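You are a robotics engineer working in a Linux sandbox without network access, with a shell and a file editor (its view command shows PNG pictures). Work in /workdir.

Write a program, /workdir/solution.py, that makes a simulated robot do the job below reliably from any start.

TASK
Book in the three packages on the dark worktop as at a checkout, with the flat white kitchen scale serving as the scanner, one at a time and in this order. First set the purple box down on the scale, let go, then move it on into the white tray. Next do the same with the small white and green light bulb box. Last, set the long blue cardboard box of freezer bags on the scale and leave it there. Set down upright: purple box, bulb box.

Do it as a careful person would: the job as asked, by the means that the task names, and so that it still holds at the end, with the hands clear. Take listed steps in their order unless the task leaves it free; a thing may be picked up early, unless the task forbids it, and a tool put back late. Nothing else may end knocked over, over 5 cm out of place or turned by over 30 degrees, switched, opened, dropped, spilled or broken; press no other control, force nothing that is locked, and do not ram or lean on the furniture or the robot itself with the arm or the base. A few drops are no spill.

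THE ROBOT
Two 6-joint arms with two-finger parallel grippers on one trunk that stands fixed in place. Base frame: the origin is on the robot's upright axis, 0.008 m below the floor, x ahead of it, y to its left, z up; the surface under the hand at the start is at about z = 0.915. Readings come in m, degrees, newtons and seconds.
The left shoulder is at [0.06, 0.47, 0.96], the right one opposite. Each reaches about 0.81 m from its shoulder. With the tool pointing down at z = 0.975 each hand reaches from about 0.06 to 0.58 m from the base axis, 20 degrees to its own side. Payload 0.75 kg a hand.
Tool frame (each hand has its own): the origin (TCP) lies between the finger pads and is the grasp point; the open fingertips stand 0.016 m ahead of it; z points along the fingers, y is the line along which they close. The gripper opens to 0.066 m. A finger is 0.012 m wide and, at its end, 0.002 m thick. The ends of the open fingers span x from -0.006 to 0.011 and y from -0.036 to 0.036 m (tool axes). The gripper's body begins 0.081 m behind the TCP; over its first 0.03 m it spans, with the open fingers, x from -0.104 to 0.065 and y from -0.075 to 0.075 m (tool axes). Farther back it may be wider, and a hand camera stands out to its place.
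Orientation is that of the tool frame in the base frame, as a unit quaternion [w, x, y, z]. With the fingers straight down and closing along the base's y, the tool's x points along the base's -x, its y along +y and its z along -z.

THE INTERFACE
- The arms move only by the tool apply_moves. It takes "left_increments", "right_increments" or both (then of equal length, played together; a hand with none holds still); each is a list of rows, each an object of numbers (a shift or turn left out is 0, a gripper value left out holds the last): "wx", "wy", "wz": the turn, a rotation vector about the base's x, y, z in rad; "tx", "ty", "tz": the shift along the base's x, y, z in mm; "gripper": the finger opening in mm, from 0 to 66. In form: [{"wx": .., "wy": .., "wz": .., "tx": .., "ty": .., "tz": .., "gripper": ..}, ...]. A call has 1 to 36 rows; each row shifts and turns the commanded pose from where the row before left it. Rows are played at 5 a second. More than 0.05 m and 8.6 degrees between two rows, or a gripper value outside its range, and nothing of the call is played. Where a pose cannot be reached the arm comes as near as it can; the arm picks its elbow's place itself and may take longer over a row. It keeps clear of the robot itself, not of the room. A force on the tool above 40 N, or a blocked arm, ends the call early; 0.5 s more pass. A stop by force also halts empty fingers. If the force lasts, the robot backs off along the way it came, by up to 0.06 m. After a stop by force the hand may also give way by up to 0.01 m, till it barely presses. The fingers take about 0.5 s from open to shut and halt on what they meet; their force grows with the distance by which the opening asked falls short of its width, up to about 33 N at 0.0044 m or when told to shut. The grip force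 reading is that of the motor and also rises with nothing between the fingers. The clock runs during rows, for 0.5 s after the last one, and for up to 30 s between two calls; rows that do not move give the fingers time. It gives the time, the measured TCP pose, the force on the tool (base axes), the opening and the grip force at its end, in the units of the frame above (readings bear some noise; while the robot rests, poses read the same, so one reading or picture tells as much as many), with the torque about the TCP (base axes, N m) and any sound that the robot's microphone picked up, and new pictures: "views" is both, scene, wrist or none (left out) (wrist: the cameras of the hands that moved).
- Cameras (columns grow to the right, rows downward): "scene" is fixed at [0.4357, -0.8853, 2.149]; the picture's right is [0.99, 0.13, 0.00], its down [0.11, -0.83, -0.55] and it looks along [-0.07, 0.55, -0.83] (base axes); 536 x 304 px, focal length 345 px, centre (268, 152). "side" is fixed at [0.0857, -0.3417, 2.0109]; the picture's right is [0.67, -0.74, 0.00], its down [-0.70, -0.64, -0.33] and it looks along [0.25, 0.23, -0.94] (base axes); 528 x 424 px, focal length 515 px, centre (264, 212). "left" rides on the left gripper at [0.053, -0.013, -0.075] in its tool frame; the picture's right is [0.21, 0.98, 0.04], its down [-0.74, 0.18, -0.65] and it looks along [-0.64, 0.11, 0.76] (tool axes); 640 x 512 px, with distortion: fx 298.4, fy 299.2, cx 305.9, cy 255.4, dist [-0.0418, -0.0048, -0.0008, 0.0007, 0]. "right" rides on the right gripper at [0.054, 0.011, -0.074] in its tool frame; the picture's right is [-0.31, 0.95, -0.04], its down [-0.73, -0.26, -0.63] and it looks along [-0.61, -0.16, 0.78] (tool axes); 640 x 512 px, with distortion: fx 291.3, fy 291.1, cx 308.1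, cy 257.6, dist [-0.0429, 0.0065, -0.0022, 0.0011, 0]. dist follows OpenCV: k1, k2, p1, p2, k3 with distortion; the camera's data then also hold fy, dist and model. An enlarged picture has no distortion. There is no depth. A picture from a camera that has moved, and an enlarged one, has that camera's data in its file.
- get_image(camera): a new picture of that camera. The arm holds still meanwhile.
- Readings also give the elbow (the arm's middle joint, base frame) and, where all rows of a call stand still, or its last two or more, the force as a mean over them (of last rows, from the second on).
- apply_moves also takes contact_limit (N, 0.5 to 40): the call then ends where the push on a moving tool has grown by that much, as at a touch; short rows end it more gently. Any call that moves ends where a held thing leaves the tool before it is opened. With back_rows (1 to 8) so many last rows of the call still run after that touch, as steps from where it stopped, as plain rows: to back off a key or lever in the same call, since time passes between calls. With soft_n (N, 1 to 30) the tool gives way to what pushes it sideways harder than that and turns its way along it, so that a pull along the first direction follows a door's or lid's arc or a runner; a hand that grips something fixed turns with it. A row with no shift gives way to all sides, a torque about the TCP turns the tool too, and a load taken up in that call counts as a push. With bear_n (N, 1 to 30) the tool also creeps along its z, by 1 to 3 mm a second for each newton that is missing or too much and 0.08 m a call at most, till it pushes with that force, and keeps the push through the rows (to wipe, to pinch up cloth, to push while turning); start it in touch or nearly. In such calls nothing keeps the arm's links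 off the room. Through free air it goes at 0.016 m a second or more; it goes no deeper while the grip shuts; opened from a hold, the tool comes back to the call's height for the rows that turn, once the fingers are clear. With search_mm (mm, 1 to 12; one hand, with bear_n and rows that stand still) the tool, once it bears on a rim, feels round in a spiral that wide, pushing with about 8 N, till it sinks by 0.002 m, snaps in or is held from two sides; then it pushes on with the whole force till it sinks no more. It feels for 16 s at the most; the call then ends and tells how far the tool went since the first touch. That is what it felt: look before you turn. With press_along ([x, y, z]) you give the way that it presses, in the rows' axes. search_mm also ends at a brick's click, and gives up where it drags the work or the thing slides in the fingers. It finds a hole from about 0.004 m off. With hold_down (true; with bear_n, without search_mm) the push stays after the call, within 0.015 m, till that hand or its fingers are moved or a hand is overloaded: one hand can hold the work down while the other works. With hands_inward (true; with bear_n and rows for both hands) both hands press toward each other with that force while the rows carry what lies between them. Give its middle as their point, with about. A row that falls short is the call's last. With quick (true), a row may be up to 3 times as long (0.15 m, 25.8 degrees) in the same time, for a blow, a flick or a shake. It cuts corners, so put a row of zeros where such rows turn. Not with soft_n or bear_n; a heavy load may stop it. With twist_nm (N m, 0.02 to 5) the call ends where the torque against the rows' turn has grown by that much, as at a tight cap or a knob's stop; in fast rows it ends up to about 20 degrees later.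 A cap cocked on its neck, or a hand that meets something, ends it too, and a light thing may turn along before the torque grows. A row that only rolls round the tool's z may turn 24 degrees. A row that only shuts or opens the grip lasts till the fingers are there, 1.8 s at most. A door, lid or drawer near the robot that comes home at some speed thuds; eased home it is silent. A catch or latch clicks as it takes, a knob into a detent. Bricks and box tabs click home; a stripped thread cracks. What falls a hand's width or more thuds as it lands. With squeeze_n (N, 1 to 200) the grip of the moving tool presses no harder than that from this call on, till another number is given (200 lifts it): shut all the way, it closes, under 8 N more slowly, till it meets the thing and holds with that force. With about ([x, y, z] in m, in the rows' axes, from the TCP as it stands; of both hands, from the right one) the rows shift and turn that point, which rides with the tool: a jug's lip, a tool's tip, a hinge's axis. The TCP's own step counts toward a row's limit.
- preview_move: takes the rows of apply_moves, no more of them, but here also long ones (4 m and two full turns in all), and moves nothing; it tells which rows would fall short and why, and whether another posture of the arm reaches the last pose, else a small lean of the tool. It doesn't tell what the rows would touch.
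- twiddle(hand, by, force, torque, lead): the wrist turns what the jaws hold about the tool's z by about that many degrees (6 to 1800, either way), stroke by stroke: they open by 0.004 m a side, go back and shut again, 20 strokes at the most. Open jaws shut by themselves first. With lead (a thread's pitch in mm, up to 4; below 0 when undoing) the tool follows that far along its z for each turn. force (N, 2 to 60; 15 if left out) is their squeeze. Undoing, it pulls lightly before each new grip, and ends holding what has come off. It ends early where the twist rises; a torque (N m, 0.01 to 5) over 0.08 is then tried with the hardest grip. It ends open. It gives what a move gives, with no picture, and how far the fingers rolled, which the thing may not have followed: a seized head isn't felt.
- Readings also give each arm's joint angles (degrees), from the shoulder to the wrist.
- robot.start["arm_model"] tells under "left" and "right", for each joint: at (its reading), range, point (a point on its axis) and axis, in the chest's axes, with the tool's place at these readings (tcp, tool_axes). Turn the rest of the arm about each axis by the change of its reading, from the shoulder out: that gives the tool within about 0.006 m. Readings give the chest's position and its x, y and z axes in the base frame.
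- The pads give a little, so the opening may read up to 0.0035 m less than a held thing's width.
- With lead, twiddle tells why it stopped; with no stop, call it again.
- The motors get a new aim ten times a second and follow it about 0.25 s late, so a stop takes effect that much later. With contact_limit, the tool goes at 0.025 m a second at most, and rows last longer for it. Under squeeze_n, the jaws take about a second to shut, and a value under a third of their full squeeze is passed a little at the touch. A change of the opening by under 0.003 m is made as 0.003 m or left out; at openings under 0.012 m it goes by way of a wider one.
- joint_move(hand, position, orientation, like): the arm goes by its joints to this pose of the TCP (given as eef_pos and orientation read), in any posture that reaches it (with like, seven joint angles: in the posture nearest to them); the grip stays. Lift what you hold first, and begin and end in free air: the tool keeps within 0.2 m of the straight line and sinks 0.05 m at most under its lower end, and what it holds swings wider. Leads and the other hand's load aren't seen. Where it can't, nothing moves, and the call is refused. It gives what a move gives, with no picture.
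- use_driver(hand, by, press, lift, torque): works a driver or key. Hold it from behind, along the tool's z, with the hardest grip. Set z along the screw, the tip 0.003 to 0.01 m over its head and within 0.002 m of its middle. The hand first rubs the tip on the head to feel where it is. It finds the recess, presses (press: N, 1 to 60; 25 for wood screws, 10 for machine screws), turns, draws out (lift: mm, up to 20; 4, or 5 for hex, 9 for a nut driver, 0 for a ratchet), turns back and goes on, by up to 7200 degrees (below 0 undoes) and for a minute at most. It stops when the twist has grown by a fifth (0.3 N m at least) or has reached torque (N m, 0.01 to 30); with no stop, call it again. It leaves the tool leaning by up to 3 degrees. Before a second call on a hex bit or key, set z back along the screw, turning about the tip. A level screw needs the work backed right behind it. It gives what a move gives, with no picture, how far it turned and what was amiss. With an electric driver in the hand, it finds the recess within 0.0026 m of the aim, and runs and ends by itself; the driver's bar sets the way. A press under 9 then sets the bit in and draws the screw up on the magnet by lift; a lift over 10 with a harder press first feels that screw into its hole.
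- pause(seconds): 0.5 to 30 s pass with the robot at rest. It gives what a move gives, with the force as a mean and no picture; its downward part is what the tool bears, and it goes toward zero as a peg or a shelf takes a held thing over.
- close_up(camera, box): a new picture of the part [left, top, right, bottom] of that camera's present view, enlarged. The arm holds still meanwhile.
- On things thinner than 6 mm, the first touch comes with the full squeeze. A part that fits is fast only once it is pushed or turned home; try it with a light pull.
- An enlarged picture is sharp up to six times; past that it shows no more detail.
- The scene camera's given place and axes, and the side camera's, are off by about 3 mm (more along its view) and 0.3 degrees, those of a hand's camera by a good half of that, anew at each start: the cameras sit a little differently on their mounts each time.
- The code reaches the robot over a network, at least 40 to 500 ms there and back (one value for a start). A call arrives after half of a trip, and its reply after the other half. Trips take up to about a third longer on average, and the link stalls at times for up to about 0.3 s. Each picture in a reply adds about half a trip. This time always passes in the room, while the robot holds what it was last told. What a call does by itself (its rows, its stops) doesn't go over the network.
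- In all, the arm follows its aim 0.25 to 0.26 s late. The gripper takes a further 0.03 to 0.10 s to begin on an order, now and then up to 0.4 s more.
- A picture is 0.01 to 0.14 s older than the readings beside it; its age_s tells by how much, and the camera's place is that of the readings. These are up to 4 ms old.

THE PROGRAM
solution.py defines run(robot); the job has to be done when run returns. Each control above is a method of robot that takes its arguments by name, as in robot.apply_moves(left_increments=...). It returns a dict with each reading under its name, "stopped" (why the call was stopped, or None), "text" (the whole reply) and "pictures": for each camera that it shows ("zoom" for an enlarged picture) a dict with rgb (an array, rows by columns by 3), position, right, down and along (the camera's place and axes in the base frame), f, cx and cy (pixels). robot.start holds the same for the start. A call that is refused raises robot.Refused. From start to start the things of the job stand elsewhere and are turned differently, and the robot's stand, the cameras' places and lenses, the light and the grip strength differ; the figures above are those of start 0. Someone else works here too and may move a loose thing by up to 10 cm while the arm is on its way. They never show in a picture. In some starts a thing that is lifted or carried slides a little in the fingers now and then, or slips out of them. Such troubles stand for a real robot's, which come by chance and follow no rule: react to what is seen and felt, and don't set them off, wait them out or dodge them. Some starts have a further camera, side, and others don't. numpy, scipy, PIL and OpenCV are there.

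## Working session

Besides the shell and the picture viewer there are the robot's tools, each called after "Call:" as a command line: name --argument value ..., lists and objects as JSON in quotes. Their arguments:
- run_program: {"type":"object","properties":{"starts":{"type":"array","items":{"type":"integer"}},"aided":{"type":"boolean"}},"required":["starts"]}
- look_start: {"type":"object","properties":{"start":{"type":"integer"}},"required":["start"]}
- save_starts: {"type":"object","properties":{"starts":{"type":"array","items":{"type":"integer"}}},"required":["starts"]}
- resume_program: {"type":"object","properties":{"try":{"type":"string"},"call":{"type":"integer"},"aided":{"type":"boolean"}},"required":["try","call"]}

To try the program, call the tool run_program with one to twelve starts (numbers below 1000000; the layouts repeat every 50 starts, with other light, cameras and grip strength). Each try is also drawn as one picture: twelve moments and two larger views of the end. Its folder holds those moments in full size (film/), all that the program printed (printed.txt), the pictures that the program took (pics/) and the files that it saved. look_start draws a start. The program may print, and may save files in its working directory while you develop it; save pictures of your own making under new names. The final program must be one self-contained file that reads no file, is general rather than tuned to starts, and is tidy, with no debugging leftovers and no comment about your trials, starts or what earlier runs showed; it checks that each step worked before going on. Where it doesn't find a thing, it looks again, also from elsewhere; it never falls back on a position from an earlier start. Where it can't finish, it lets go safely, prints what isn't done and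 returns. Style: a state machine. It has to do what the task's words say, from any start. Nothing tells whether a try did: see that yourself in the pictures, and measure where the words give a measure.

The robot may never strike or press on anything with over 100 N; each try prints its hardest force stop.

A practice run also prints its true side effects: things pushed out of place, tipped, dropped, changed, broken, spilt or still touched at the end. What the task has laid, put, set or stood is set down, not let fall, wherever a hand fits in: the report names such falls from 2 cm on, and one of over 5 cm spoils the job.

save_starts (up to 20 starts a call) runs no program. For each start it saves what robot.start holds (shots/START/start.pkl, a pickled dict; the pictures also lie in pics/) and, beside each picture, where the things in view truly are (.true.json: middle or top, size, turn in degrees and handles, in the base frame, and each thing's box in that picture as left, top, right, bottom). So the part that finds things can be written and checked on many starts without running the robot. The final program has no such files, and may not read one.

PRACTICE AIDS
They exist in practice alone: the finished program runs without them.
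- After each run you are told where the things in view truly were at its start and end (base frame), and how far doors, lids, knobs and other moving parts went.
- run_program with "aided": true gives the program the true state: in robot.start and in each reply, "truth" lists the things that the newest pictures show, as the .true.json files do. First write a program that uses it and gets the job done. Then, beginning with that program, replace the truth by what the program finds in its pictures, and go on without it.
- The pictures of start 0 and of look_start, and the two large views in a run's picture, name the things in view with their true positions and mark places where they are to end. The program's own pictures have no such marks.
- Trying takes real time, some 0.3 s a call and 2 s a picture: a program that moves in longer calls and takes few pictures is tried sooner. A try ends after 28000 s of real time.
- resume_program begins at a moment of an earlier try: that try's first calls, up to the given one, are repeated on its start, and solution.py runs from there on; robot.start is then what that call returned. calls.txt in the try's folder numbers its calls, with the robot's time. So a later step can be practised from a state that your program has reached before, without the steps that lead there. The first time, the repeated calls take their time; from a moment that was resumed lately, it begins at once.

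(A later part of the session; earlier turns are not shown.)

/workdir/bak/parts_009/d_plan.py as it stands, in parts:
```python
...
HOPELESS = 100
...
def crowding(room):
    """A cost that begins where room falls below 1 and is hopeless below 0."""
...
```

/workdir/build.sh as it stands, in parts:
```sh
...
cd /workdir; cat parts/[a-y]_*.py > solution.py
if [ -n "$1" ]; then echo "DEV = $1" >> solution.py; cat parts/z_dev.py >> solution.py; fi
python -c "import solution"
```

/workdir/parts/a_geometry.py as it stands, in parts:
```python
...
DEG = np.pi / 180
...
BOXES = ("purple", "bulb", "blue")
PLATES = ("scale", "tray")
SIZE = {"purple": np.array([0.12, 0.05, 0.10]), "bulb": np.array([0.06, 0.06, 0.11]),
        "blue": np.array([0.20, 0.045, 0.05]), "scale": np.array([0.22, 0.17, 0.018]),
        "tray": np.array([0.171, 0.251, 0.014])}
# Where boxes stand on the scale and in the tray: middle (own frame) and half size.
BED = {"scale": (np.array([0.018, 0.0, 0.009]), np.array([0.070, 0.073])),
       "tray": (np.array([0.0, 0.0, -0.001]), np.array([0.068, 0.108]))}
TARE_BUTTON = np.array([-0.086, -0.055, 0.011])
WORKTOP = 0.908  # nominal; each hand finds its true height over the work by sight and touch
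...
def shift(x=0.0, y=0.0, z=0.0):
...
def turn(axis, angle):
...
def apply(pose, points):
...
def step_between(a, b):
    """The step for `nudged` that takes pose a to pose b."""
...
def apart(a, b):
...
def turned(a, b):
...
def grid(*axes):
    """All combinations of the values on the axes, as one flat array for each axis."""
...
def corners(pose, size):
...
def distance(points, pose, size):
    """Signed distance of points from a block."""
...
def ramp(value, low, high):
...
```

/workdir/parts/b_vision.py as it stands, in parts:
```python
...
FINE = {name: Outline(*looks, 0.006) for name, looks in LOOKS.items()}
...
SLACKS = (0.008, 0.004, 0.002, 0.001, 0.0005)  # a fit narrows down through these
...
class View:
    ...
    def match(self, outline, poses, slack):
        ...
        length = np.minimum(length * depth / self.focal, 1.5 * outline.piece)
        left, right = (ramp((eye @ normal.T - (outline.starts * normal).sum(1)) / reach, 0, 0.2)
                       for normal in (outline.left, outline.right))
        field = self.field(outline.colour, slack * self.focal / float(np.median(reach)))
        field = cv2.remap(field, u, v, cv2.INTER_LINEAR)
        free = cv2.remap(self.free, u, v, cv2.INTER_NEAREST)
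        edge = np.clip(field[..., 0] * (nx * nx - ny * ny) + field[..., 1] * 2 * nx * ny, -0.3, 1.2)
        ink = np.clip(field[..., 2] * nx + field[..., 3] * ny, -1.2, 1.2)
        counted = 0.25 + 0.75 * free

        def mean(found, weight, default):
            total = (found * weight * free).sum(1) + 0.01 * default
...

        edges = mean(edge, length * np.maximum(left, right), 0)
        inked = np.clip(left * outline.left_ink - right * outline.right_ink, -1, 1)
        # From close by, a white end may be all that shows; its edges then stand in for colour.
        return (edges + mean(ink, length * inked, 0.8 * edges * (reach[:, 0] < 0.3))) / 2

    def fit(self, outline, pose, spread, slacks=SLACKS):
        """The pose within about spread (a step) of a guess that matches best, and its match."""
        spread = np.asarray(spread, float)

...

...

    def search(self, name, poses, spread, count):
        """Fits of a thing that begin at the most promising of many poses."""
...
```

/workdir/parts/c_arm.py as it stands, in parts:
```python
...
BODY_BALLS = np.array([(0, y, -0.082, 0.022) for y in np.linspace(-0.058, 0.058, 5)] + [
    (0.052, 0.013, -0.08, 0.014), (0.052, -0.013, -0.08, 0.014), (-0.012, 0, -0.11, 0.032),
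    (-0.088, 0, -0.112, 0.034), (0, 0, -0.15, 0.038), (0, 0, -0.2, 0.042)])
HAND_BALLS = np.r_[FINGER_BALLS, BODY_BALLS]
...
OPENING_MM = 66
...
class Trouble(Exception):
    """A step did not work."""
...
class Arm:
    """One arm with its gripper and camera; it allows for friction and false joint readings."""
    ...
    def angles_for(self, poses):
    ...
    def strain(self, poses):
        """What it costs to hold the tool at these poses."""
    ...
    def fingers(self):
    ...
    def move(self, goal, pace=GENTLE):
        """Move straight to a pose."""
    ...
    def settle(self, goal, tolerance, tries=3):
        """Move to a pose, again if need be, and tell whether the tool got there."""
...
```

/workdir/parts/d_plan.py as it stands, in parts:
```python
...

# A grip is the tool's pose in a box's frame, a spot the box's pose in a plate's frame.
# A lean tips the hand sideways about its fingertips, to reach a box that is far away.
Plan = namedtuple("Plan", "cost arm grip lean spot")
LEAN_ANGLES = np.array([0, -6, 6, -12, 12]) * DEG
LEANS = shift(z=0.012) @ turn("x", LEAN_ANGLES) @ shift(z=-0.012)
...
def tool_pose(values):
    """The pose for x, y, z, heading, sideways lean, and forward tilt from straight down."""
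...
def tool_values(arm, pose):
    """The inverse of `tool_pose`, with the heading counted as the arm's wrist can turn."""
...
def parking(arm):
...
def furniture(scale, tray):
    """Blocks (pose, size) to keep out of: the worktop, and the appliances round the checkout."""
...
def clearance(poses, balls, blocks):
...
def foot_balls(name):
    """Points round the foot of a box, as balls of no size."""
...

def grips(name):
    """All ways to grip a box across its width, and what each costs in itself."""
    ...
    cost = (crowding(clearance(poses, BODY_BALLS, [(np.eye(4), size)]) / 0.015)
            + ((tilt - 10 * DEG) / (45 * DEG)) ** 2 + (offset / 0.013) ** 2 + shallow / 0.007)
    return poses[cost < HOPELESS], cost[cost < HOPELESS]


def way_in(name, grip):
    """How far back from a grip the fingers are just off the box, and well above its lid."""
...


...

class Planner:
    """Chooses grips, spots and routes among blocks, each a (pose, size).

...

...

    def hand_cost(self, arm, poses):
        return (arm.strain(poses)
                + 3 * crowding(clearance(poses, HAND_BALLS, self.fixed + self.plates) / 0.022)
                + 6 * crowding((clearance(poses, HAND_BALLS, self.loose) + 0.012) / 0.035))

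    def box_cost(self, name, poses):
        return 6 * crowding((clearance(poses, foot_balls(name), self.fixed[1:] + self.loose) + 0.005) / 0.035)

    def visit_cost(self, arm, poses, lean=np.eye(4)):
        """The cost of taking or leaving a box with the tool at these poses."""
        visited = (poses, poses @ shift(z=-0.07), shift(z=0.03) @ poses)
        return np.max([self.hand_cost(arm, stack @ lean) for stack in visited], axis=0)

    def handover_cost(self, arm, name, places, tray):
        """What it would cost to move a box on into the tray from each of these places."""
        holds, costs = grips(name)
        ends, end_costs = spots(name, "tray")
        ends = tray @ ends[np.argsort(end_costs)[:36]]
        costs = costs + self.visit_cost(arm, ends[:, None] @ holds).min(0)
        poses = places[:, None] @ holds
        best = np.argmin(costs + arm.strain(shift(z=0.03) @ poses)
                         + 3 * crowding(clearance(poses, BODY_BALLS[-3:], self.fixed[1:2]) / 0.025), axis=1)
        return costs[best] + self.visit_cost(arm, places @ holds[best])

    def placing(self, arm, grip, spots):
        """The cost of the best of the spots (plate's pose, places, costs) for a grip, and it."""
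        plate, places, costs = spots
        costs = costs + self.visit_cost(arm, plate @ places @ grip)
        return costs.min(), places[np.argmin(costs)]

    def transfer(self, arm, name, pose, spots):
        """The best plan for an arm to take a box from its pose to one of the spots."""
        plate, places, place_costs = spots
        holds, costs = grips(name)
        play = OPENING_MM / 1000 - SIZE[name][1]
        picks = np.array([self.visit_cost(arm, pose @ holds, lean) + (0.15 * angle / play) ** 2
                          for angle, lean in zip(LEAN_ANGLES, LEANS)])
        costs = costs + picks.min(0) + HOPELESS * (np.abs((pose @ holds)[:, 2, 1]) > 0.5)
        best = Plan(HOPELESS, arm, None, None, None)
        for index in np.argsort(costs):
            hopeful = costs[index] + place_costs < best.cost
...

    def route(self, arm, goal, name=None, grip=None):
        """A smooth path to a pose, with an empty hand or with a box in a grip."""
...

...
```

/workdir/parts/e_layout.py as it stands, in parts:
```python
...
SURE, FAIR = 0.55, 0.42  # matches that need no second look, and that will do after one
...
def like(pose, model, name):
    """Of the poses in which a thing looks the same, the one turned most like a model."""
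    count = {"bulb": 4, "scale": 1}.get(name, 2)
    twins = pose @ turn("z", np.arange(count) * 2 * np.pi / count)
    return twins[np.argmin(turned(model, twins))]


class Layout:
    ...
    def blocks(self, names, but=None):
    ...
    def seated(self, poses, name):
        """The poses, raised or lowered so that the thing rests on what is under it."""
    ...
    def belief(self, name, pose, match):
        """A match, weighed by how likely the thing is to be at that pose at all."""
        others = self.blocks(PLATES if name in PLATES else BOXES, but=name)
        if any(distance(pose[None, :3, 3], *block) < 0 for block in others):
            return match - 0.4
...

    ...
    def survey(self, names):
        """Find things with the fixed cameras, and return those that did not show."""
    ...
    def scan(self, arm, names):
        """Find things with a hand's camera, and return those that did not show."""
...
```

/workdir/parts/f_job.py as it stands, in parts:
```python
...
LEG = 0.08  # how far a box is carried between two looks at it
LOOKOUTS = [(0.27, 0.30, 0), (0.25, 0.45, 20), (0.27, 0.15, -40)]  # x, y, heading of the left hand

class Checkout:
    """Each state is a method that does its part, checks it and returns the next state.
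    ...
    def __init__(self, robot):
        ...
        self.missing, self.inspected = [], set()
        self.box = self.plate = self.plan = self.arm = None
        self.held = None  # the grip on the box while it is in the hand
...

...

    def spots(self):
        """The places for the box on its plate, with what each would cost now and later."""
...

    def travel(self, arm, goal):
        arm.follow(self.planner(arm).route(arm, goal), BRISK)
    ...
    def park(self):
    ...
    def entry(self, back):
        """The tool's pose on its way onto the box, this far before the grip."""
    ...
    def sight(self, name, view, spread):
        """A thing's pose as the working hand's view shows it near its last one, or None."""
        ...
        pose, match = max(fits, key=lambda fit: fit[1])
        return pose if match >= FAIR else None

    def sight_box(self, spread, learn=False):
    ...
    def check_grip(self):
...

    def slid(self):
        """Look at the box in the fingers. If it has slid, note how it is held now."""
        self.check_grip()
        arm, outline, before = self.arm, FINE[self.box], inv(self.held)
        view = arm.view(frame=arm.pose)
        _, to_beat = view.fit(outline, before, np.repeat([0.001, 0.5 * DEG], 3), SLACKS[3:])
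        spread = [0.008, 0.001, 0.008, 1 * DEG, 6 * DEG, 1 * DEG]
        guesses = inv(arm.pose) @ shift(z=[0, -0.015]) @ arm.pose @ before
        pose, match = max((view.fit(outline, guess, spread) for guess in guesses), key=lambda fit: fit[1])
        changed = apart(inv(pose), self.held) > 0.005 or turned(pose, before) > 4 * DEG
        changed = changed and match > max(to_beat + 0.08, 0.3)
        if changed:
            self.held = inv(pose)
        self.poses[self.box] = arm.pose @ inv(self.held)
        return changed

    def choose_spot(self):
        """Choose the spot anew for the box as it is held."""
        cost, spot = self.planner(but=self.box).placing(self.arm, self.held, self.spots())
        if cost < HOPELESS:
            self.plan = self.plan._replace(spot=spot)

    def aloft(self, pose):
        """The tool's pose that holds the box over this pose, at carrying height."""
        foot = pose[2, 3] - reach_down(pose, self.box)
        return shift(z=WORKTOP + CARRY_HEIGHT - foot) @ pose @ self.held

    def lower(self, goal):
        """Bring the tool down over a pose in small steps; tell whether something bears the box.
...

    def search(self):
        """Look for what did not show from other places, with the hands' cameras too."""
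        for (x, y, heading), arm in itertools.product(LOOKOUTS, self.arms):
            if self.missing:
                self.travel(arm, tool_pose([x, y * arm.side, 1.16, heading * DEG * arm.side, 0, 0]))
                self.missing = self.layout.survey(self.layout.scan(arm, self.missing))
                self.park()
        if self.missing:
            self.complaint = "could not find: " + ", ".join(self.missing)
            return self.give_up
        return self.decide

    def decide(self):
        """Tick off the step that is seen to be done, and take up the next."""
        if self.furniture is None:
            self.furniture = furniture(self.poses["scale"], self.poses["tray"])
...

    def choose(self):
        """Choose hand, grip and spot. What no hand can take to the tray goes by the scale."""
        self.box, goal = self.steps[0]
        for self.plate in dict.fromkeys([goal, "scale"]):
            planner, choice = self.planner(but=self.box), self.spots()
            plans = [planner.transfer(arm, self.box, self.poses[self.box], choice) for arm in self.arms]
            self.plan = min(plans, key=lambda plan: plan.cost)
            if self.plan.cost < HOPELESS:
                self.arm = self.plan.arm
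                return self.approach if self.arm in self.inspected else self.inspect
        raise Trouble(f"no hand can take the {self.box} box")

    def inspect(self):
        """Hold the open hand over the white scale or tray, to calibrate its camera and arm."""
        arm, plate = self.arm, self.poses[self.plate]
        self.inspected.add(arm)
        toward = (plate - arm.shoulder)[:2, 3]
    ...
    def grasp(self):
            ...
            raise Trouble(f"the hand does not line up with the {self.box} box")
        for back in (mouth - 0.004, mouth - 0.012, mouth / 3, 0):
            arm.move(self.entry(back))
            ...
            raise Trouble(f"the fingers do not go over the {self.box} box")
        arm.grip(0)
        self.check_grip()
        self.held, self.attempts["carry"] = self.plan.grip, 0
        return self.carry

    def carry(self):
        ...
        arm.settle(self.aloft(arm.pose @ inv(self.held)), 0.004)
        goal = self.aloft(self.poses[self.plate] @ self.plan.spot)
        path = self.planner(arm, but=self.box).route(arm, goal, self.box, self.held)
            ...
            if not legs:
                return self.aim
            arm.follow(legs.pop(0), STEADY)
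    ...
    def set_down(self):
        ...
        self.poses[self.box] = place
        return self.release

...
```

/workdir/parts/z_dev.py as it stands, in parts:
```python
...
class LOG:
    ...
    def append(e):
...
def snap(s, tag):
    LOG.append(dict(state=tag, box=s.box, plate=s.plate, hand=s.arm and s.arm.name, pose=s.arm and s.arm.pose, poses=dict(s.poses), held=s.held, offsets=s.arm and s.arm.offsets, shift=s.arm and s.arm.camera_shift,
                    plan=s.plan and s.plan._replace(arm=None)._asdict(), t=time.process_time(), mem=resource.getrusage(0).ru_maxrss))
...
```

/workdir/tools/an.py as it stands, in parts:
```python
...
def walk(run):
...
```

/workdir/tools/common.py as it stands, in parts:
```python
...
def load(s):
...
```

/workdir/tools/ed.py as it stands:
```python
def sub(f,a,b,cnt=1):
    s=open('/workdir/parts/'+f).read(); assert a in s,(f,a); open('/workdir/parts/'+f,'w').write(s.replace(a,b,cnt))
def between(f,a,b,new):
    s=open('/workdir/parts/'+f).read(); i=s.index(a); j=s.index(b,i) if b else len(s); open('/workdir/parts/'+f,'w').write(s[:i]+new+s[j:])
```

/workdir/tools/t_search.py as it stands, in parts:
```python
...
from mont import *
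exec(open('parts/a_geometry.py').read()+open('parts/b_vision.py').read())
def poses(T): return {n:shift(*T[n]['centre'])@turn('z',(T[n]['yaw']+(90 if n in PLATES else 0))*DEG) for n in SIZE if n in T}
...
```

View /workdir/v/a.png

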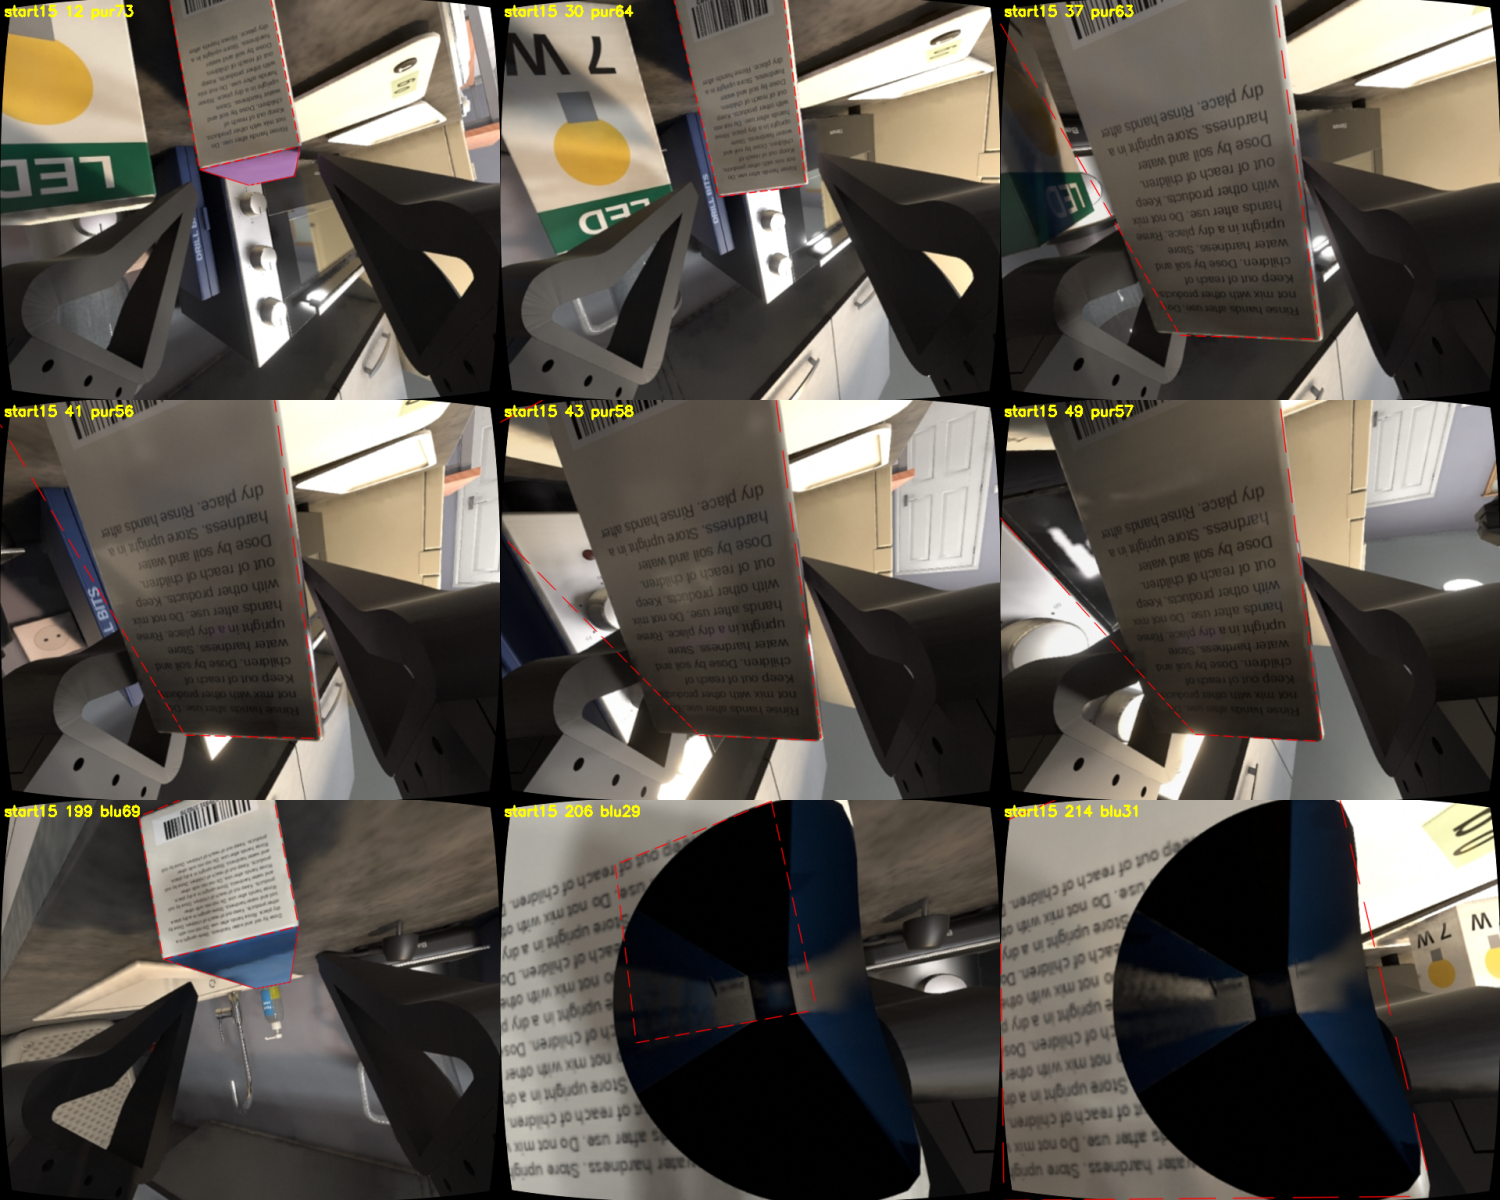

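```bash
cd /workdir && cat > /tmp/c.py <<'E'
exec(open('/workdir/tools/an.py').read().split("if __name__")[0])
i=-1
for e,T in walk('runs/010_start15'):
    if 'state' in e: st=e
    i+='call' in e
    if e.get('call')=='apply_moves' and (10<i<18 or 27<i<37):
        class R: start=e['r']
        a=Arm(R,'right'); a.offsets=st['offsets']; b=st['poses']['bulb']
        d=distance(apply(a.pose,HAND_BALLS[:,:3]),b,SIZE['bulb'])-HAND_BALLS[:,3]; k=d.argmin()
        print(i,round(d.min()*1000),HAND_BALLS[k]*1000,tool_values(a,a.pose)[3:]/DEG,st['plan']['cost'],step_between(poses(T)['bulb'],like(b,poses(T)['bulb'],'bulb'))*1000)
E
python /tmp/c.py
```

```text
11 3 [  7.0 -43.0 -22.0  11.0] [58.1 -0.2 53.4] 10.719816200229513 [-3.7  2.7  8.0  0.0  0.0 -9.7]
13 -1 [  7.0 -43.0 -22.0  11.0] [ 59.7   0.0  53.4] 10.719816200229513 [-3.7  2.7  8.0  0.0  0.0 -9.7]
14 -2 [  7.0 -43.0 -22.0  11.0] [59.0 -0.5 54.0] 10.719816200229513 [-4.7  1.7  8.0  0.0  0.0  7.8]
15 -8 [ 16.0 -49.0 -44.0  13.0] [59.3 -1.9 54.8] 10.719816200229513 [-7.7  0.7  8.0  0.0  0.0 25.2]
16 -4 [ 16.0 -49.0 -44.0  13.0] [60.1 -3.0 55.6] 10.719816200229513 [-19.7 -10.3   6.0   0.0   0.0  25.2]
17 -4 [ 16.0 -49.0 -44.0  13.0] [60.3 -2.9 55.5] 10.719816200229513 [-20.7 -10.3   6.0   0.0   0.0  25.2]
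28 21 [  0.0 -34.0  12.0   4.0] [52.0 -2.0 67.0] 8.887792372177987 [-3.5  2.3  8.0  0.0  0.0 -6.3]
29 15 [  0.0 -34.0  12.0   4.0] [51.9 -2.6 67.6] 8.887792372177987 [-3.5  2.3  8.0  0.0  0.0 -6.3]
31 14 [  0.0 -34.0  12.0   4.0] [51.8 -2.4 67.2] 8.887792372177987 [-3.5  2.3  8.0  0.0  0.0 -6.3]
32 12 [  0.0 -34.0  12.0   4.0] [51.7 -2.1 67.5] 8.887792372177987 [-3.5  2.3  8.0  0.0  0.0 -6.3]
33 1 [ -7.0 -43.0 -22.0  11.0] [52.1 -2.5 67.5] 8.887792372177987 [-3.5  2.3  8.0  0.0  0.0 -6.3]
34 -3 [-16.0 -49.0 -44.0  13.0] [52.1 -2.3 67.5] 8.887792372177987 [-5.5  1.3  8.0  0.0  0.0 28.6]
35 -2 [-16.0 -49.0 -44.0  13.0] [52.3 -2.3 67.2] 8.887792372177987 [-5.5  1.3  8.0  0.0  0.0 28.6]
36 -1 [ 16.0 -49.0 -44.0  13.0] [51.9 -2.2 66.7] 8.887792372177987 [-5.5  1.3  8.0  0.0  0.0 28.6]
```

```bash
cd /workdir && python - <<'E'
exec(open('/workdir/tools/ed.py').read())
between('b_vision.py','        counted = 0.25','    def fit(','''        inked = np.clip(left * outline.left_ink - right * outline.right_ink, -1, 1)
        terms = [(edge, length * np.maximum(left, right)), (ink, length * inked)]
        counted = 0.25 + 0.75 * free
        return sum((found * weight * free).sum(1) / ((np.abs(weight) * counted).sum(1) + 0.01)
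                   for found, weight in terms) / 2

''')
sub('d_plan.py',"# A grip is the tool's pose in a box's frame, a spot the box's pose in a plate's frame.","# A grip is the tool's pose in a box's frame, a spot a pose at which to set the box down.")
sub('d_plan.py','LEAN_ANGLES =','Options = namedtuple("Options", "poses costs")\nLEAN_ANGLES =')
sub('d_plan.py','def grips(name):','''def options(poses, costs, limit=HOPELESS):
    """The poses that cost less than a limit, the cheapest first."""
    order = np.argsort(costs)[:np.count_nonzero(costs < limit)]
    return Options(poses[order], costs[order])


def grips(name):''')
sub('d_plan.py','''shallow / 0.007)
    return poses[cost < HOPELESS], cost[cost < HOPELESS]''','''shallow / 0.007)
    return options(poses, cost)''')
between('d_plan.py','def spots(','class Planner','''def spots(name, support, poses):
    """The spots for a box on the scale, in the tray, or on the worktop close to where it is."""
    steps = {"scale": (np.arange(-3, 1) * 0.012, np.arange(-3, 4) * 0.012),
             "tray": ([0.0], np.arange(-6, 7) * 0.01),
             "worktop": ([0.0], np.arange(-2, 3) * 0.01)}
    x, y, heading = grid(*steps[support], np.arange(0, 360, 10) * DEG)
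    places = shift(x, y, SIZE[name][2] / 2) @ turn("z", heading)
    if support == "worktop":
        places = shift(*poses[name][:2, 3], WORKTOP) @ places
        to_plates = clearance(places, foot_balls(name), [(poses[p], SIZE[p]) for p in PLATES])
        return options(places, (y / 0.03) ** 2 + crowding((to_plates - 0.012) / 0.015))
    middle, half = BED[support]
    places = shift(*middle) @ places
    if support == "scale":
        to_button = distance(TARE_BUTTON[None], places, SIZE[name])[:, 0]
        costs = (x * x + y * y) / 0.035 ** 2 + crowding((to_button - 0.015) / 0.02)
    else:
        # The purple box goes to the far end, so that the next need not pass over it.
        to_rim = (half - np.abs(corners(places, SIZE[name])[..., :2])).min((1, 2))
        costs = ((y - (0.055 if name == "purple" else -0.05)) / 0.03) ** 2 + crowding(to_rim / 0.02)
    return options(poses[support] @ places, costs)


''')
between('d_plan.py','    def hand_cost(','    def route(','''    def hand_cost(self, arm, poses):
        to_loose = clearance(poses, HAND_BALLS, self.loose)
        return (arm.strain(poses)
                + 3 * crowding(clearance(poses, HAND_BALLS, self.fixed + self.plates) / 0.022)
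                + 6 * crowding((to_loose + 0.012) / 0.035) + 15 * ramp(-to_loose, -0.006, 0.012))

    def box_cost(self, name, poses):
        room = clearance(poses, foot_balls(name), self.fixed[1:] + self.loose)
        return 6 * crowding((room + 0.005) / 0.035)

    def visit_cost(self, arm, poses, lean=np.eye(4)):
        """The cost of taking or leaving a box with the tool at these poses."""
        visited = [poses @ shift(z=-back) for back in (0, 0.035, 0.07)] + [shift(z=0.03) @ poses]
        return np.max([self.hand_cost(arm, stack @ lean) for stack in visited], axis=0)

    def rough_cost(self, arm, poses):
        """A quick estimate of `visit_cost`, from the joints and the nearest appliance alone."""
        return (arm.strain(shift(z=0.03) @ poses)
                + 3 * crowding(clearance(poses, BODY_BALLS[-3:], self.fixed[1:2]) / 0.025))

    def onward_cost(self, arm, name, places, ends):
        """What it would cost to move a box on from each of these places to one of the ends."""
        holds, costs = grips(name)
        some = slice(0, 240, 1 + len(ends.poses) // 240)
        poses = ends.poses[some, None] @ holds
        best = np.argmin(ends.costs[some, None] + self.rough_cost(arm, poses), axis=0)
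        costs = costs + ends.costs[some][best] + self.visit_cost(arm, ends.poses[some][best] @ holds)
        holds, costs = options(holds, costs, costs.min() + 8)
        best = np.argmin(costs + self.rough_cost(arm, places[:, None] @ holds), axis=1)
        return costs[best] + self.visit_cost(arm, places @ holds[best])

    def placing(self, arm, grip, ends):
        """The ends, with the cost of setting a box down there in a grip added."""
        return options(ends.poses, ends.costs + self.visit_cost(arm, ends.poses @ grip))

    def transfer(self, arm, name, pose, ends):
        """The best plan for an arm to take a box from its pose to one of the ends."""
        holds, costs = grips(name)
        play = OPENING_MM / 1000 - SIZE[name][1]
        picks = np.array([self.visit_cost(arm, pose @ holds, lean) + (0.15 * angle / play) ** 2
                          for angle, lean in zip(LEAN_ANGLES, LEANS)])
        costs = costs + picks.min(0) + HOPELESS * (np.abs((pose @ holds)[:, 2, 1]) > 0.5)
        best = Plan(HOPELESS, arm, None, None, None)
        for index in np.argsort(costs):
            hopeful = options(ends.poses, ends.costs + costs[index], best.cost)
            if not len(hopeful.costs):
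                break
            places, totals = self.placing(arm, holds[index], hopeful)
            if len(totals) and totals[0] < best.cost:
                lean = LEANS[np.argmin(picks[:, index])]
                best = Plan(totals[0], arm, holds[index], lean, places[0])
        return best

''')
# layout
sub('e_layout.py','''        others = self.blocks(PLATES if name in PLATES else BOXES, but=name)
''','''        match -= 0.1 * (name in PLATES)  # much else is white and oblong
        others = self.blocks(PLATES if name in PLATES else BOXES, but=name)
''')
# job
s=open('parts/f_job.py').read().replace('self.plate','self.support'); open('parts/f_job.py','w').write(s)
between('f_job.py','    def spots(self)','    def travel(','''    def ends(self, support):
        """The spots for the box on a support, with what each costs now and in the next move."""
        planner = self.planner(but=self.box)
        places, costs = spots(self.box, support, self.poses)
        places, costs = options(places, costs + planner.box_cost(self.box, places))
        onward = NEXT_SUPPORT.get(support)
        if len(places) and (onward == "scale" or (self.box, onward) in self.steps):
            ends = self.ends(onward)
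            later = [planner.onward_cost(arm, self.box, places, ends)
                     for arm in self.arms if len(ends.poses)]
            costs = costs + np.min(later, axis=0, initial=20)
        return options(places, costs)

''')
sub('f_job.py','LOOKOUTS =','NEXT_SUPPORT = {"worktop": "scale", "scale": "tray"}\nDETOUR = 3  # the cost of setting a box down on its way, to grip it anew\nLOOKOUTS =')
sub('f_job.py','''        return pose if match >= FAIR else None
''','''        only_white_end = name == "purple" and apply(inv(pose), view.eye)[0, 2] < SIZE[name][2] / 2
        return pose if match >= (0.65 * FAIR if only_white_end else FAIR) else None
''')
between('f_job.py','    def slid(','    def aloft(','''    def slid(self):
        """Look at the box in the fingers. If it has slid, note how it is held now."""
        self.check_grip()
        arm, outline, before = self.arm, FINE[self.box], inv(self.held)
        view = arm.view(frame=arm.pose)
        _, to_beat = view.fit(outline, before, np.repeat([0.001, 0.5 * DEG], 3), SLACKS[3:])
        spread = [0.006, 0.001, 0.006, 1 * DEG, 3 * DEG, 1 * DEG]
        guesses = inv(arm.pose) @ shift(z=[-0.005, -0.02]) @ arm.pose @ before
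        fits = [view.fit(outline, guess, spread, SLACKS[1:]) for guess in guesses]
        pose, match = max(fits, key=lambda fit: fit[1])
        changed = apart(inv(pose), self.held) > 0.005 or turned(pose, before) > 4 * DEG
        changed = changed and match > max(to_beat + 0.08, FAIR)
        if changed:
            self.held = inv(pose)
        self.poses[self.box] = arm.pose @ inv(self.held)
        return changed

    def choose_spot(self):
        """Choose the spot anew, for the box as it is held or else as it was gripped."""
        planner, ends = self.planner(but=self.box), self.ends(self.support)
        for grip in (self.held, self.plan.grip):
            for spot in planner.placing(self.arm, grip, ends).poses[:1]:
                self.plan, self.held = self.plan._replace(spot=spot), grip
                return
        self.plan, self.support = self.plan._replace(spot=self.origin), "worktop"

''')
sub('f_job.py','self.box = self.support = self.plan = self.arm = None','self.box = self.origin = self.support = self.plan = self.arm = None')
between('f_job.py','    def search(','    def decide(','''    def search(self):
        """Look for what did not show from other places, with the hands' cameras too."""
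        for (x, y, heading), arm in itertools.product(LOOKOUTS, self.arms):
            if self.missing:
                self.travel(arm, tool_pose([x, y * arm.side, 1.16, heading * DEG * arm.side, 0, 0]))
                self.missing = self.layout.survey(self.layout.scan(arm, self.missing))
                self.park()
        if self.missing:
            self.complaint = "not seen: " + ", ".join(self.missing)
            print(self.complaint)
        if any(name not in self.poses or name in self.layout.doubted for name in self.missing):
            return self.give_up
        return self.decide

''')
between('f_job.py','    def choose(self)','    def inspect(','''    def choose(self):
        """Choose hand, grip and spot; an awkward box is set down on its way and gripped anew."""
        self.box, goal = self.steps[0]
        planner, pose, least = self.planner(but=self.box), self.poses[self.box], HOPELESS
        for detours, support in enumerate(dict.fromkeys([goal, "scale", "worktop"])):
            if least > DETOUR * detours + 1:
                ends = self.ends(support)
                for plan in (planner.transfer(arm, self.box, pose, ends) for arm in self.arms):
                    cost = plan.cost + DETOUR * detours * self.attempts[self.steps[0]]
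                    if cost < least:
                        least, self.plan, self.arm, self.support = cost, plan, plan.arm, support
        if least >= HOPELESS:
            raise Trouble(f"no hand can take the {self.box} box")
        return self.approach if self.arm in self.inspected else self.inspect

''')
sub('f_job.py','arm, plate = self.arm, self.poses[self.support]','arm, name = self.arm, self.steps[0][1]\n        plate = self.poses[name]')
sub('f_job.py','self.sight(self.support, arm.view(picture)','self.sight(name, arm.view(picture)')
between('f_job.py','        for back in (mouth - 0.004','        arm.grip(0)','''        for back in [mouth - 0.004, *np.linspace(mouth - 0.012, 0, int(mouth / 0.012))]:
            arm.move(self.entry(back))
            if not arm.settle(self.entry(back), 0.004, tries=1):
                raise Trouble(f"the fingers do not go over the {self.box} box")
''')
sub('f_job.py','''        self.held, self.attempts["carry"] = self.plan.grip, 0
''','''        self.held, self.origin, self.attempts["carry"] = self.plan.grip, self.poses[self.box], 0
''')
s=open('parts/f_job.py').read().replace('self.poses[self.support] @ self.plan.spot','self.plan.spot'); open('parts/f_job.py','w').write(s)
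sub('f_job.py','                return self.aim','                return self.aim if self.support in PLATES else self.set_down')
sub('f_job.py','if apart(before, self.poses[self.support]) < 0.02:','if not 0.02 < apart(before, self.poses[self.support]) < 0.14:')
between('f_job.py','        place = self.plan.spot','        return self.release','''        if not self.lower(self.plan.spot @ self.held):
            raise Trouble(f"nothing bears the {self.box} box")
        self.poses[self.box] = self.plan.spot
''')
sub('z_dev.py','plate=s.plate','plate=s.support')
E
cat > tools/t_plan.py <<'E'
exec(open('tools/lib.py').read())
import os
class R: pass
def at(arm,T): arm.readings={arm.name+'_eef_pos':T[:3,3],arm.name+'_orientation':Rotation.from_matrix(T[:3,:3]).as_quat(scalar_first=True)}
rg=np.random.default_rng(int(os.environ.get('MOVE',0)))
for s in map(int,sys.argv[1:]):
    st,T=load(s); P=poses(T)
    if len(P)<5: continue
    dz=WORKTOP+SIZE['purple'][2]/2-P['purple'][2,3]
    r=R(); r.start=st; C=Checkout(r); C.poses.update({k:shift(z=dz)@v for k,v in P.items()}); P=C.poses; o=''; t=time.time()
    for a in C.arms: at(a,parking(a))
    def go(pl,arm,goal,*a):
        try: path=pl.route(arm,goal,*a)
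        except Trouble: at(arm,goal); return 'X'
        at(arm,goal); c=clearance(path,HAND_BALLS,pl.fixed+pl.loose); B.append(arm.angles_for(path)[:,2].min()/DEG)
        if a: c=np.minimum(c,clearance(path@inv(a[1]),foot_balls(a[0]),pl.fixed[1:]+pl.loose))
        return (f'!{c.min()*1000:.0f}' if c.min()<min(.008,c[0]-.003,c[-1]-.003) else '')+('^' if a and path[:,2,3].max()-path[0,2,3]>.01 else '')
    mv=rg.integers(5) if 'MOVE' in os.environ else -1; k=0
    pr=print; print=lambda *a:None
    while C.decide()==C.choose:
        if k==mv:
            n=C.steps[0][0]
            for _ in range(200):
                a=rg.uniform(0,7); p=shift(*(rg.uniform(.04,.1)*np.array([np.cos(a),np.sin(a)])))@P[n]@turn('z',rg.uniform(-.5,.5))
                on=C.steps[0][1]=='tray'
                if clearance(p,foot_balls(n),C.furniture[1:]+C.layout.blocks(BOXES if on else SIZE,n))>.01 and (not on or abs(C.layout.seated(p,n)[2,3]-p[2,3])<.002): P[n]=p; o+='|mv'; break
        k+=1; B=[]
        try: C.choose()
        except Trouble: o+=' NONE'; break
        p,n,a=C.plan,C.box,C.arm; mouth,SO=way_in(n,p.grip); backs=np.linspace(mouth+.01,SO,6); SO=backs[np.argmin(a.strain(C.entry(backs))-100*backs)]
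        cl=clearance(C.entry(np.linspace(0,SO,12)),HAND_BALLS,C.layout.blocks(BOXES,n)).min()
        v=tool_values(a,P[n]@p.grip); C.held=p.grip
        x=go(C.planner(a),a,C.entry(SO)); at(a,C.aloft(C.entry(0)@inv(p.grip))); x+=go(C.planner(a,n),a,C.aloft(p.spot),n,p.grip)
        P[n]=p.spot; at(a,p.spot@p.grip@shift(z=-SO)); x+=go(C.planner(a),a,parking(a))
        o+=f"|{a.name[0]}{C.support[0].upper()}{p.cost:.0f}{x}"+(f" t{v[5]/DEG:.0f}" if v[5]>50*DEG else '')+(f" b{min(B):.0f}" if min(B)<40 else '')+(f" c{cl*1000:.0f}" if cl<.012 else '')
    print=pr; print(s,o,f'{time.time()-t:.0f}s')
E
(python tools/t_plan.py $(seq 0 19) > /tmp/p1 2>&1 &  python tools/t_plan.py $(seq 20 39) > /tmp/p2 2>&1; wait); cat /tmp/p1 /tmp/p2
```

```text
0 |rS1|lT1|rS1|rT1|rS0 9s
1 |rS1|lT1|rS1|lT0|rS0 9s
2 |lS2 t52|lT0|rS0|lT0|rS0 9s
3 |rS1|lT1|rS0|lT0|rS0 10s
4 |rS1|lT1|rS0|lT0|rS0 9s
5 |lS2 t52 b39|lT0|rS1 t52|lT0|rS2 13s
6 |rS2|lT1|rS1|lT0|rS0 9s
7 |rS1|lT1|rS1|lT0|rS0 8s
8 |rS1|lT1|rS1|lT0|rS0 11s
9 |rS3|lT1|rS0|lT0|rS0 9s
10 |rS2|lT1|rS1|lT0|rS0 11s
11 |rS1|lT1|rS1|lT0|rS0 9s
12 |rS1|lT1|rS1|lT0|rS0 12s
13 |rS3 c11|lT1|rS1|lT0|rS1 13s
14 |rS5 t52 c11|lT1|rS1|lT0|rS0 12s
15 |rW11 b32 c2|lS4 t75|lT1|rS3 t52|lT0|rS4 t52 26s
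16 |rS1|lT0|rS0|lT0|rS0 11s
18 |rS3 c10|lT1|rS1|lT0|rS0 11s
19 |rS1|lT1|rS0|lT0|rS0 10s
20 |rS1|lT1|rS1|lT0|rS0 9s
21 |rS8 t52 b32 c10|lT1|rS2|lT0|rS1 13s
22 |rW5|rS4 t52|lT1|rS1 t52|lT0|rS2 21s
23 |rS2|lT1|rS1|lT0|rS1 11s
24 |rS2|lT1|rS1|lT0|rS1 12s
25 |rS1|lT0|rS0|lT0|rS0 10s
26 |rS1|lT1|rS0|lT0|rS0 9s
27 |rS1|lT0|rS0|lT0|rS0 10s
28 |rS1|lT1|rS1|lT0|rS0 9s
29 |rS2|lT2 t52|rS1|lT0|rS0 12s
30 |rS3|lT1|rS1|lT0|rS2 15s
31 |rS3 c6|lT1|rS1|lT0|rS0 12s
32 |rS1|lT0|rS1|lT0|rS1 11s
33 |rS2|lT1|rS1|lT0|rS0 11s
34 |rS2|lT2 t52|rS1|rT1 t52|rS0 9s
35 |rS1|lT0|rS0|lT0|rS0 11s
36 |rS2|lT1|rS1|rT1|rS0 9s
38 |rS2|lT1|rS1|lT0|rS0 12s
39 |rS4 c6|lT1|rS1|lT0|rS1 12s
```

```bash
cd /workdir && cat > /tmp/d.py <<'E'
exec(open('tools/t_plan.py').read().split("rg=")[0])
for s in map(int,sys.argv[1:]):
    st,T=load(s); P=poses(T); dz=WORKTOP+SIZE['purple'][2]/2-P['purple'][2,3]
    r=R(); r.start=st; C=Checkout(r); C.poses.update({k:shift(z=dz)@v for k,v in P.items()}); P=C.poses; C.decide(); C.box='purple'
    print({k:(T[k]['centre'][:2],T[k]['yaw']) for k in P})
    pl=C.planner(but='purple'); H,c=grips('purple')
    for a in C.arms:
        pk=np.array([pl.visit_cost(a,P['purple']@H,l) for l in LEANS]); tot=pk.min(0)+c
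        for i in np.argsort(tot)[:5]:
            if tot[i]>100: break
            G=P['purple']@H[i]@shift(z=[0,-.035,-.07])@LEANS[pk[:,i].argmin()]
            print(a.name,round(tot[i],1),round(c[i],1),tool_values(a,G[0])[3:]/DEG,'strain',a.strain(G),'fix',clearance(G,HAND_BALLS,pl.fixed)*1000,'loose',clearance(G,HAND_BALLS,pl.loose)*1000)
    e=C.ends('worktop'); print(len(e.costs),e.costs[:8],[(round(np.arctan2(p[1,0],p[0,0])/DEG),round((p-P['purple'])[1,3]*1000)) for p in e.poses[:8]])
E
python /tmp/d.py 15 21 22
```

```text
{'purple': ([0.53, -0.089], 58.0), 'bulb': ([0.56, -0.193], -159.0), 'blue': ([0.555, -0.289], 163.0), 'scale': ([0.529, 0.085], -95.0), 'tray': ([0.49, 0.34], -80.0)}
right 0.4 0.1 [ 53.3 -11.1  23.0] strain [ 0.0  0.0  0.0] fix [  57.8   90.1  110.6] loose [ 15.7  28.7  41.4]
right 1.0 0.2 [ 51.9 -10.4  30.6] strain [ 0.0  0.0  0.0] fix [  58.4   88.7  119.0] loose [ 10.2  21.6  34.7]
right 1.0 0.8 [ 51.9 -10.4  30.6] strain [ 0.0  0.0  0.0] fix [  58.4   88.7  115.3] loose [ 16.0  26.3  39.4]
right 1.5 0.7 [ 53.3 -11.1  23.0] strain [ 0.0  0.0  0.0] fix [  57.8   90.1  117.4] loose [ 10.4  24.5  37.0]
right 1.6 1.0 [50.6 -9.5 38.1] strain [ 0.0  0.0  0.0] fix [  59.2   87.0  114.8] loose [ 11.9  17.9  32.5]
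160 [ 3.2  3.2  3.3  3.5  3.6  3.6  3.6  3.6] [(-40, 10), (-30, 10), (-30, 20), (-20, 20), (-20, 10), (140, 10), (-60, 10), (150, 10)]
{'purple': ([0.521, -0.183], 121.0), 'bulb': ([0.384, -0.22], -23.0), 'blue': ([0.446, -0.41], -155.0), 'scale': ([0.483, 0.008], -84.0), 'tray': ([0.473, 0.245], -97.0)}
right 1.5 0.0 [-59.0  12.0   0.0] strain [ 0.0  0.0  1.4] fix [ 20.4  20.4  20.4] loose [ 25.7  40.9  62.7]
right 1.5 0.0 [121.0 -12.0   0.0] strain [ 0.0  0.0  1.4] fix [ 20.4  20.4  20.4] loose [ 25.7  40.9  62.7]
right 1.5 0.0 [-57.4  11.9   7.7] strain [ 0.0  0.0  1.5] fix [ 25.8  28.4  30.9] loose [ 23.7  36.8  58.4]
right 1.6 0.0 [-55.9  11.6  15.3] strain [ 0.0  0.0  1.6] fix [ 30.4  35.4  40.4] loose [ 19.7  33.8  54.7]
right 1.7 0.1 [-54.3  11.1  23.0] strain [ 0.0  0.0  1.6] fix [ 34.9  42.3  49.7] loose [ 15.1  31.9  52.0]
left 9.6 4.5 [-47.4   3.1  75.3] strain [ 3.8  0.9  0.7] fix [ 29.3  38.4  47.4] loose [ 28.7  48.6  68.7]
left 9.7 7.4 [-47.4   3.1  75.3] strain [ 1.8  0.9  0.6] fix [ 29.3  38.4  47.4] loose [ 34.6  54.5  74.6]
left 10.9 8.4 [-47.4   3.1  75.3] strain [ 1.9  0.9  0.7] fix [ 36.3  45.4  54.4] loose [ 34.6  54.6  74.7]
left 11.1 5.5 [-47.4   3.1  75.3] strain [ 4.0  0.9  0.8] fix [ 36.3  45.4  54.4] loose [ 28.7  48.8  68.8]
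left 13.5 7.0 [-47.9   4.6  67.9] strain [ 3.9  0.3  0.6] fix [ 41.8  55.2  68.6] loose [ 32.5  51.7  72.0]
180 [ 3.0  3.1  3.1  3.2  3.2  3.2  3.3  3.3] [(-100, 0), (-90, -10), (-100, -10), (-90, 0), (-100, 10), (80, 0), (90, -10), (80, -10)]
{'purple': ([0.499, -0.135], -135.0), 'bulb': ([0.381, -0.233], -79.0), 'blue': ([0.433, -0.365], 158.0), 'scale': ([0.495, 0.052], -88.0), 'tray': ([0.465, 0.296], -89.0)}
right 0.0 0.0 [43.4 -5.8 15.1] strain [ 0.0  0.0  0.0] fix [ 57.8  64.4  71.1] loose [ 36.0  57.9  87.3]
right 0.1 0.1 [ 45.0   0.0  22.5] strain [ 0.0  0.0  0.0] fix [ 62.7  72.5  82.3] loose [ 24.7  44.7  74.4]
right 0.2 0.2 [ 51.1  10.4  30.6] strain [ 0.0  0.0  0.0] fix [ 58.1  71.1  85.1] loose [ 22.3  33.3  58.0]
right 0.6 0.6 [ 45.0   0.0  15.0] strain [ 0.0  0.0  0.0] fix [ 56.4  63.0  69.7] loose [ 30.7  56.6  80.3]
right 0.7 0.6 [ 41.9 -11.6  15.3] strain [ 0.0  0.0  0.1] fix [ 57.3  65.5  72.1] loose [ 44.0  61.2  88.0]
180 [ 3.2  3.2  3.2  3.3  3.3  3.5  3.5  3.6] [(-70, 10), (-40, 10), (-50, 10), (-40, 0), (-60, 10), (-70, 0), (-40, 20), (110, 10)]
```

```bash
cd /workdir && cat >> /tmp/d.py <<'E'
    hd=np.round(np.arctan2(e.poses[:,1,0],e.poses[:,0,0])/DEG); es=C.ends('scale'); print('scale ends',len(es.costs),es.costs[[0,60,120,240,-1]])
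    for h in range(-10,80,10):
        k=np.flatnonzero(hd==h)
        if len(k):
            k=k[0]; p=pl.transfer(C.right,'purple',e.poses[k],es); q=pl.transfer(C.right,'purple',P['purple'],Options(e.poses[k:k+1],np.zeros(1)))
            print(h,'est',round(e.costs[k],1),'true onward',round(p.cost,1),'rank',np.argmin(np.abs(es.poses-p.spot).sum((1,2))),'get there',round(q.cost,1))
E
python /tmp/d.py 15 21 22 | egrep "est|ends"
```

```text
scale ends 982 [  0.8   1.2   1.4   1.8  22.4]
-10 est 5.0 true onward 5.2 rank 491 get there 6.3
0 est 12.9 true onward 5.2 rank 491 get there 3.1
10 est 12.9 true onward 5.2 rank 491 get there 2.6
20 est 13.0 true onward 5.3 rank 491 get there 2.1
30 est 13.8 true onward 5.9 rank 521 get there 2.1
40 est 20.0 true onward 9.9 rank 521 get there 2.9
50 est 20.1 true onward 14.4 rank 697 get there 3.1
60 est 20.5 true onward 20.2 rank 697 get there 3.0
70 est 21.0 true onward 18.1 rank 697 get there 3.6
scale ends 982 [  0.8   1.3   1.5   1.9  22.4]
-10 est 10.7 true onward 4.3 rank 388 get there 7.4
0 est 13.1 true onward 4.3 rank 523 get there 7.4
10 est 21.4 true onward 8.1 rank 665 get there 9.0
20 est 22.1 true onward 6.5 rank 580 get there 12.3
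30 est 22.1 true onward 5.9 rank 523 get there 11.5
40 est 15.6 true onward 4.3 rank 523 get there 7.5
50 est 9.2 true onward 3.7 rank 388 get there 6.7
60 est 5.3 true onward 3.5 rank 388 get there 6.5
70 est 3.8 true onward 3.1 rank 388 get there 6.2
scale ends 982 [  0.7   1.1   1.3   1.7  22.4]
-10 est 5.3 true onward 3.8 rank 479 get there 100
0 est 9.8 true onward 4.1 rank 479 get there 100
10 est 20.0 true onward 4.6 rank 479 get there 100
20 est 20.0 true onward 6.2 rank 479 get there 100
30 est 20.0 true onward 9.2 rank 670 get there 100
40 est 20.0 true onward 9.3 rank 670 get there 100
50 est 20.0 true onward 8.0 rank 670 get there 100
60 est 20.0 true onward 6.3 rank 630 get there 100
70 est 20.0 true onward 4.8 rank 630 get there 100
```

```bash
cd /workdir && python - <<'E'
exec(open('/workdir/tools/ed.py').read())
between('d_plan.py','def grips(','def way_in','''def grips(name, sides):
    """The ways to grip a box across its width, coming from some of its sides."""
    size = SIZE[name]
    offsets = np.arange(-3, 4) * 0.01 if name != "bulb" else [0.0]
    side, offset, shallow, tilt = grid(sides, offsets, [0, 0.007], np.arange(-60, 76, 7.5) * DEG)
    pinch = max(size[2] / 2 - 0.028, 0.004) + shallow
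    poses = turn("z", side) @ shift(offset, 0, pinch) @ turn("y", np.pi - tilt) @ shift(z=-0.008)
    cost = (crowding(clearance(poses, BODY_BALLS, [(np.eye(4), size)]) / 0.015)
            + ((tilt - 10 * DEG) / (45 * DEG)) ** 2 + (offset / 0.013) ** 2 + shallow / 0.007)
    return options(poses, cost)


''')
sub('a_geometry.py','# Where boxes stand','''# Turns about the upright after which a thing looks the same.
SYMMETRY = {name: np.arange(0, 360, {"bulb": 90, "scale": 360}.get(name, 180)) * DEG for name in SIZE}
# Where boxes stand''')
between('e_layout.py','    count = {"bulb": 4','    return twins','    twins = pose @ turn("z", SYMMETRY[name])\n')
between('d_plan.py','''        holds, costs = grips(name)
        some''','    def placing','''        holds, costs = grips(name, [0.0])
        best = [np.argmin(ends.costs + self.rough_cost(arm, ends.poses @ hold)) for hold in holds]
        costs = costs + ends.costs[best] + self.visit_cost(arm, ends.poses[best] @ holds)
        holds, costs = options(holds, costs, costs.min() + 8)
        best = np.argmin([cost + self.rough_cost(arm, places @ hold)
                          for hold, cost in zip(holds, costs)], axis=0)
        return costs[best] + self.visit_cost(arm, places @ holds[best])

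''')
sub('d_plan.py','holds, costs = grips(name)\n','holds, costs = grips(name, SYMMETRY[name])\n')
sub('f_job.py','DETOUR = 3','DETOUR = 2')
E
(python tools/t_plan.py 15 21 22 14 39 31 5 0 > /tmp/p1 2>&1 &  MOVE=1 python tools/t_plan.py 2 5 8 13 15 21 22 30 32 34 > /tmp/p2 2>&1; wait); cat /tmp/p1 /tmp/p2
```

```text
15 |rW7 b40 c6|rS5 t75|lT2 t52|rS8 t60 b37|lT0|rS4 t52 27s
21 |rS8 t52 b32 c10|lT1|rS2|lT0|rS1 13s
22 |rW5|rS4 t52|lT1|rS1 t52|lT0|rS2 21s
14 |rS5 t52 c11|lT1|rS2|lT1|rS0 10s
39 |rS5 t68 c9|lT1|rS2|lT0|rS1 12s
31 |rS4 c6|lT1|rS1|lT0|rS0 12s
5 |lS3 t52 b39|lT1|rS1 t52|lT0|rS2 13s
0 |rS1|lT1|rS1|rT1|rS0 8s
2 |lS2 t52|lT0|mv|rS0|lT0|rS0 10s
5 |lS3 t52 b39|lT1|mv|rS1 t53|lT0|rS2 14s
8 |rS1|mv|lT1|rS1|lT0|rS0 12s
13 |rS3 c11|lT1|mv|rS1|lT0|rS1 13s
15 |mv|rW3|lS3 t68|lT1|rS8 t60 b37|lT0|rS4 t52 23s
21 |rS8 t52 b32 c10|mv|lT1|rS2|lT0|rS1 10s
22 |mv|rW5|rS4 t52 c6|lT1|rS1 t52|lT0|rS2 21s
30 |rS3|mv|lT5|rS2 t52|lT0|rS2 14s
32 |rS1|mv|lT1|rS1|lT0|rS1 12s
34 |mv|rS2|lT2 t52|rS1|rT1 t52|rS0 7s
```

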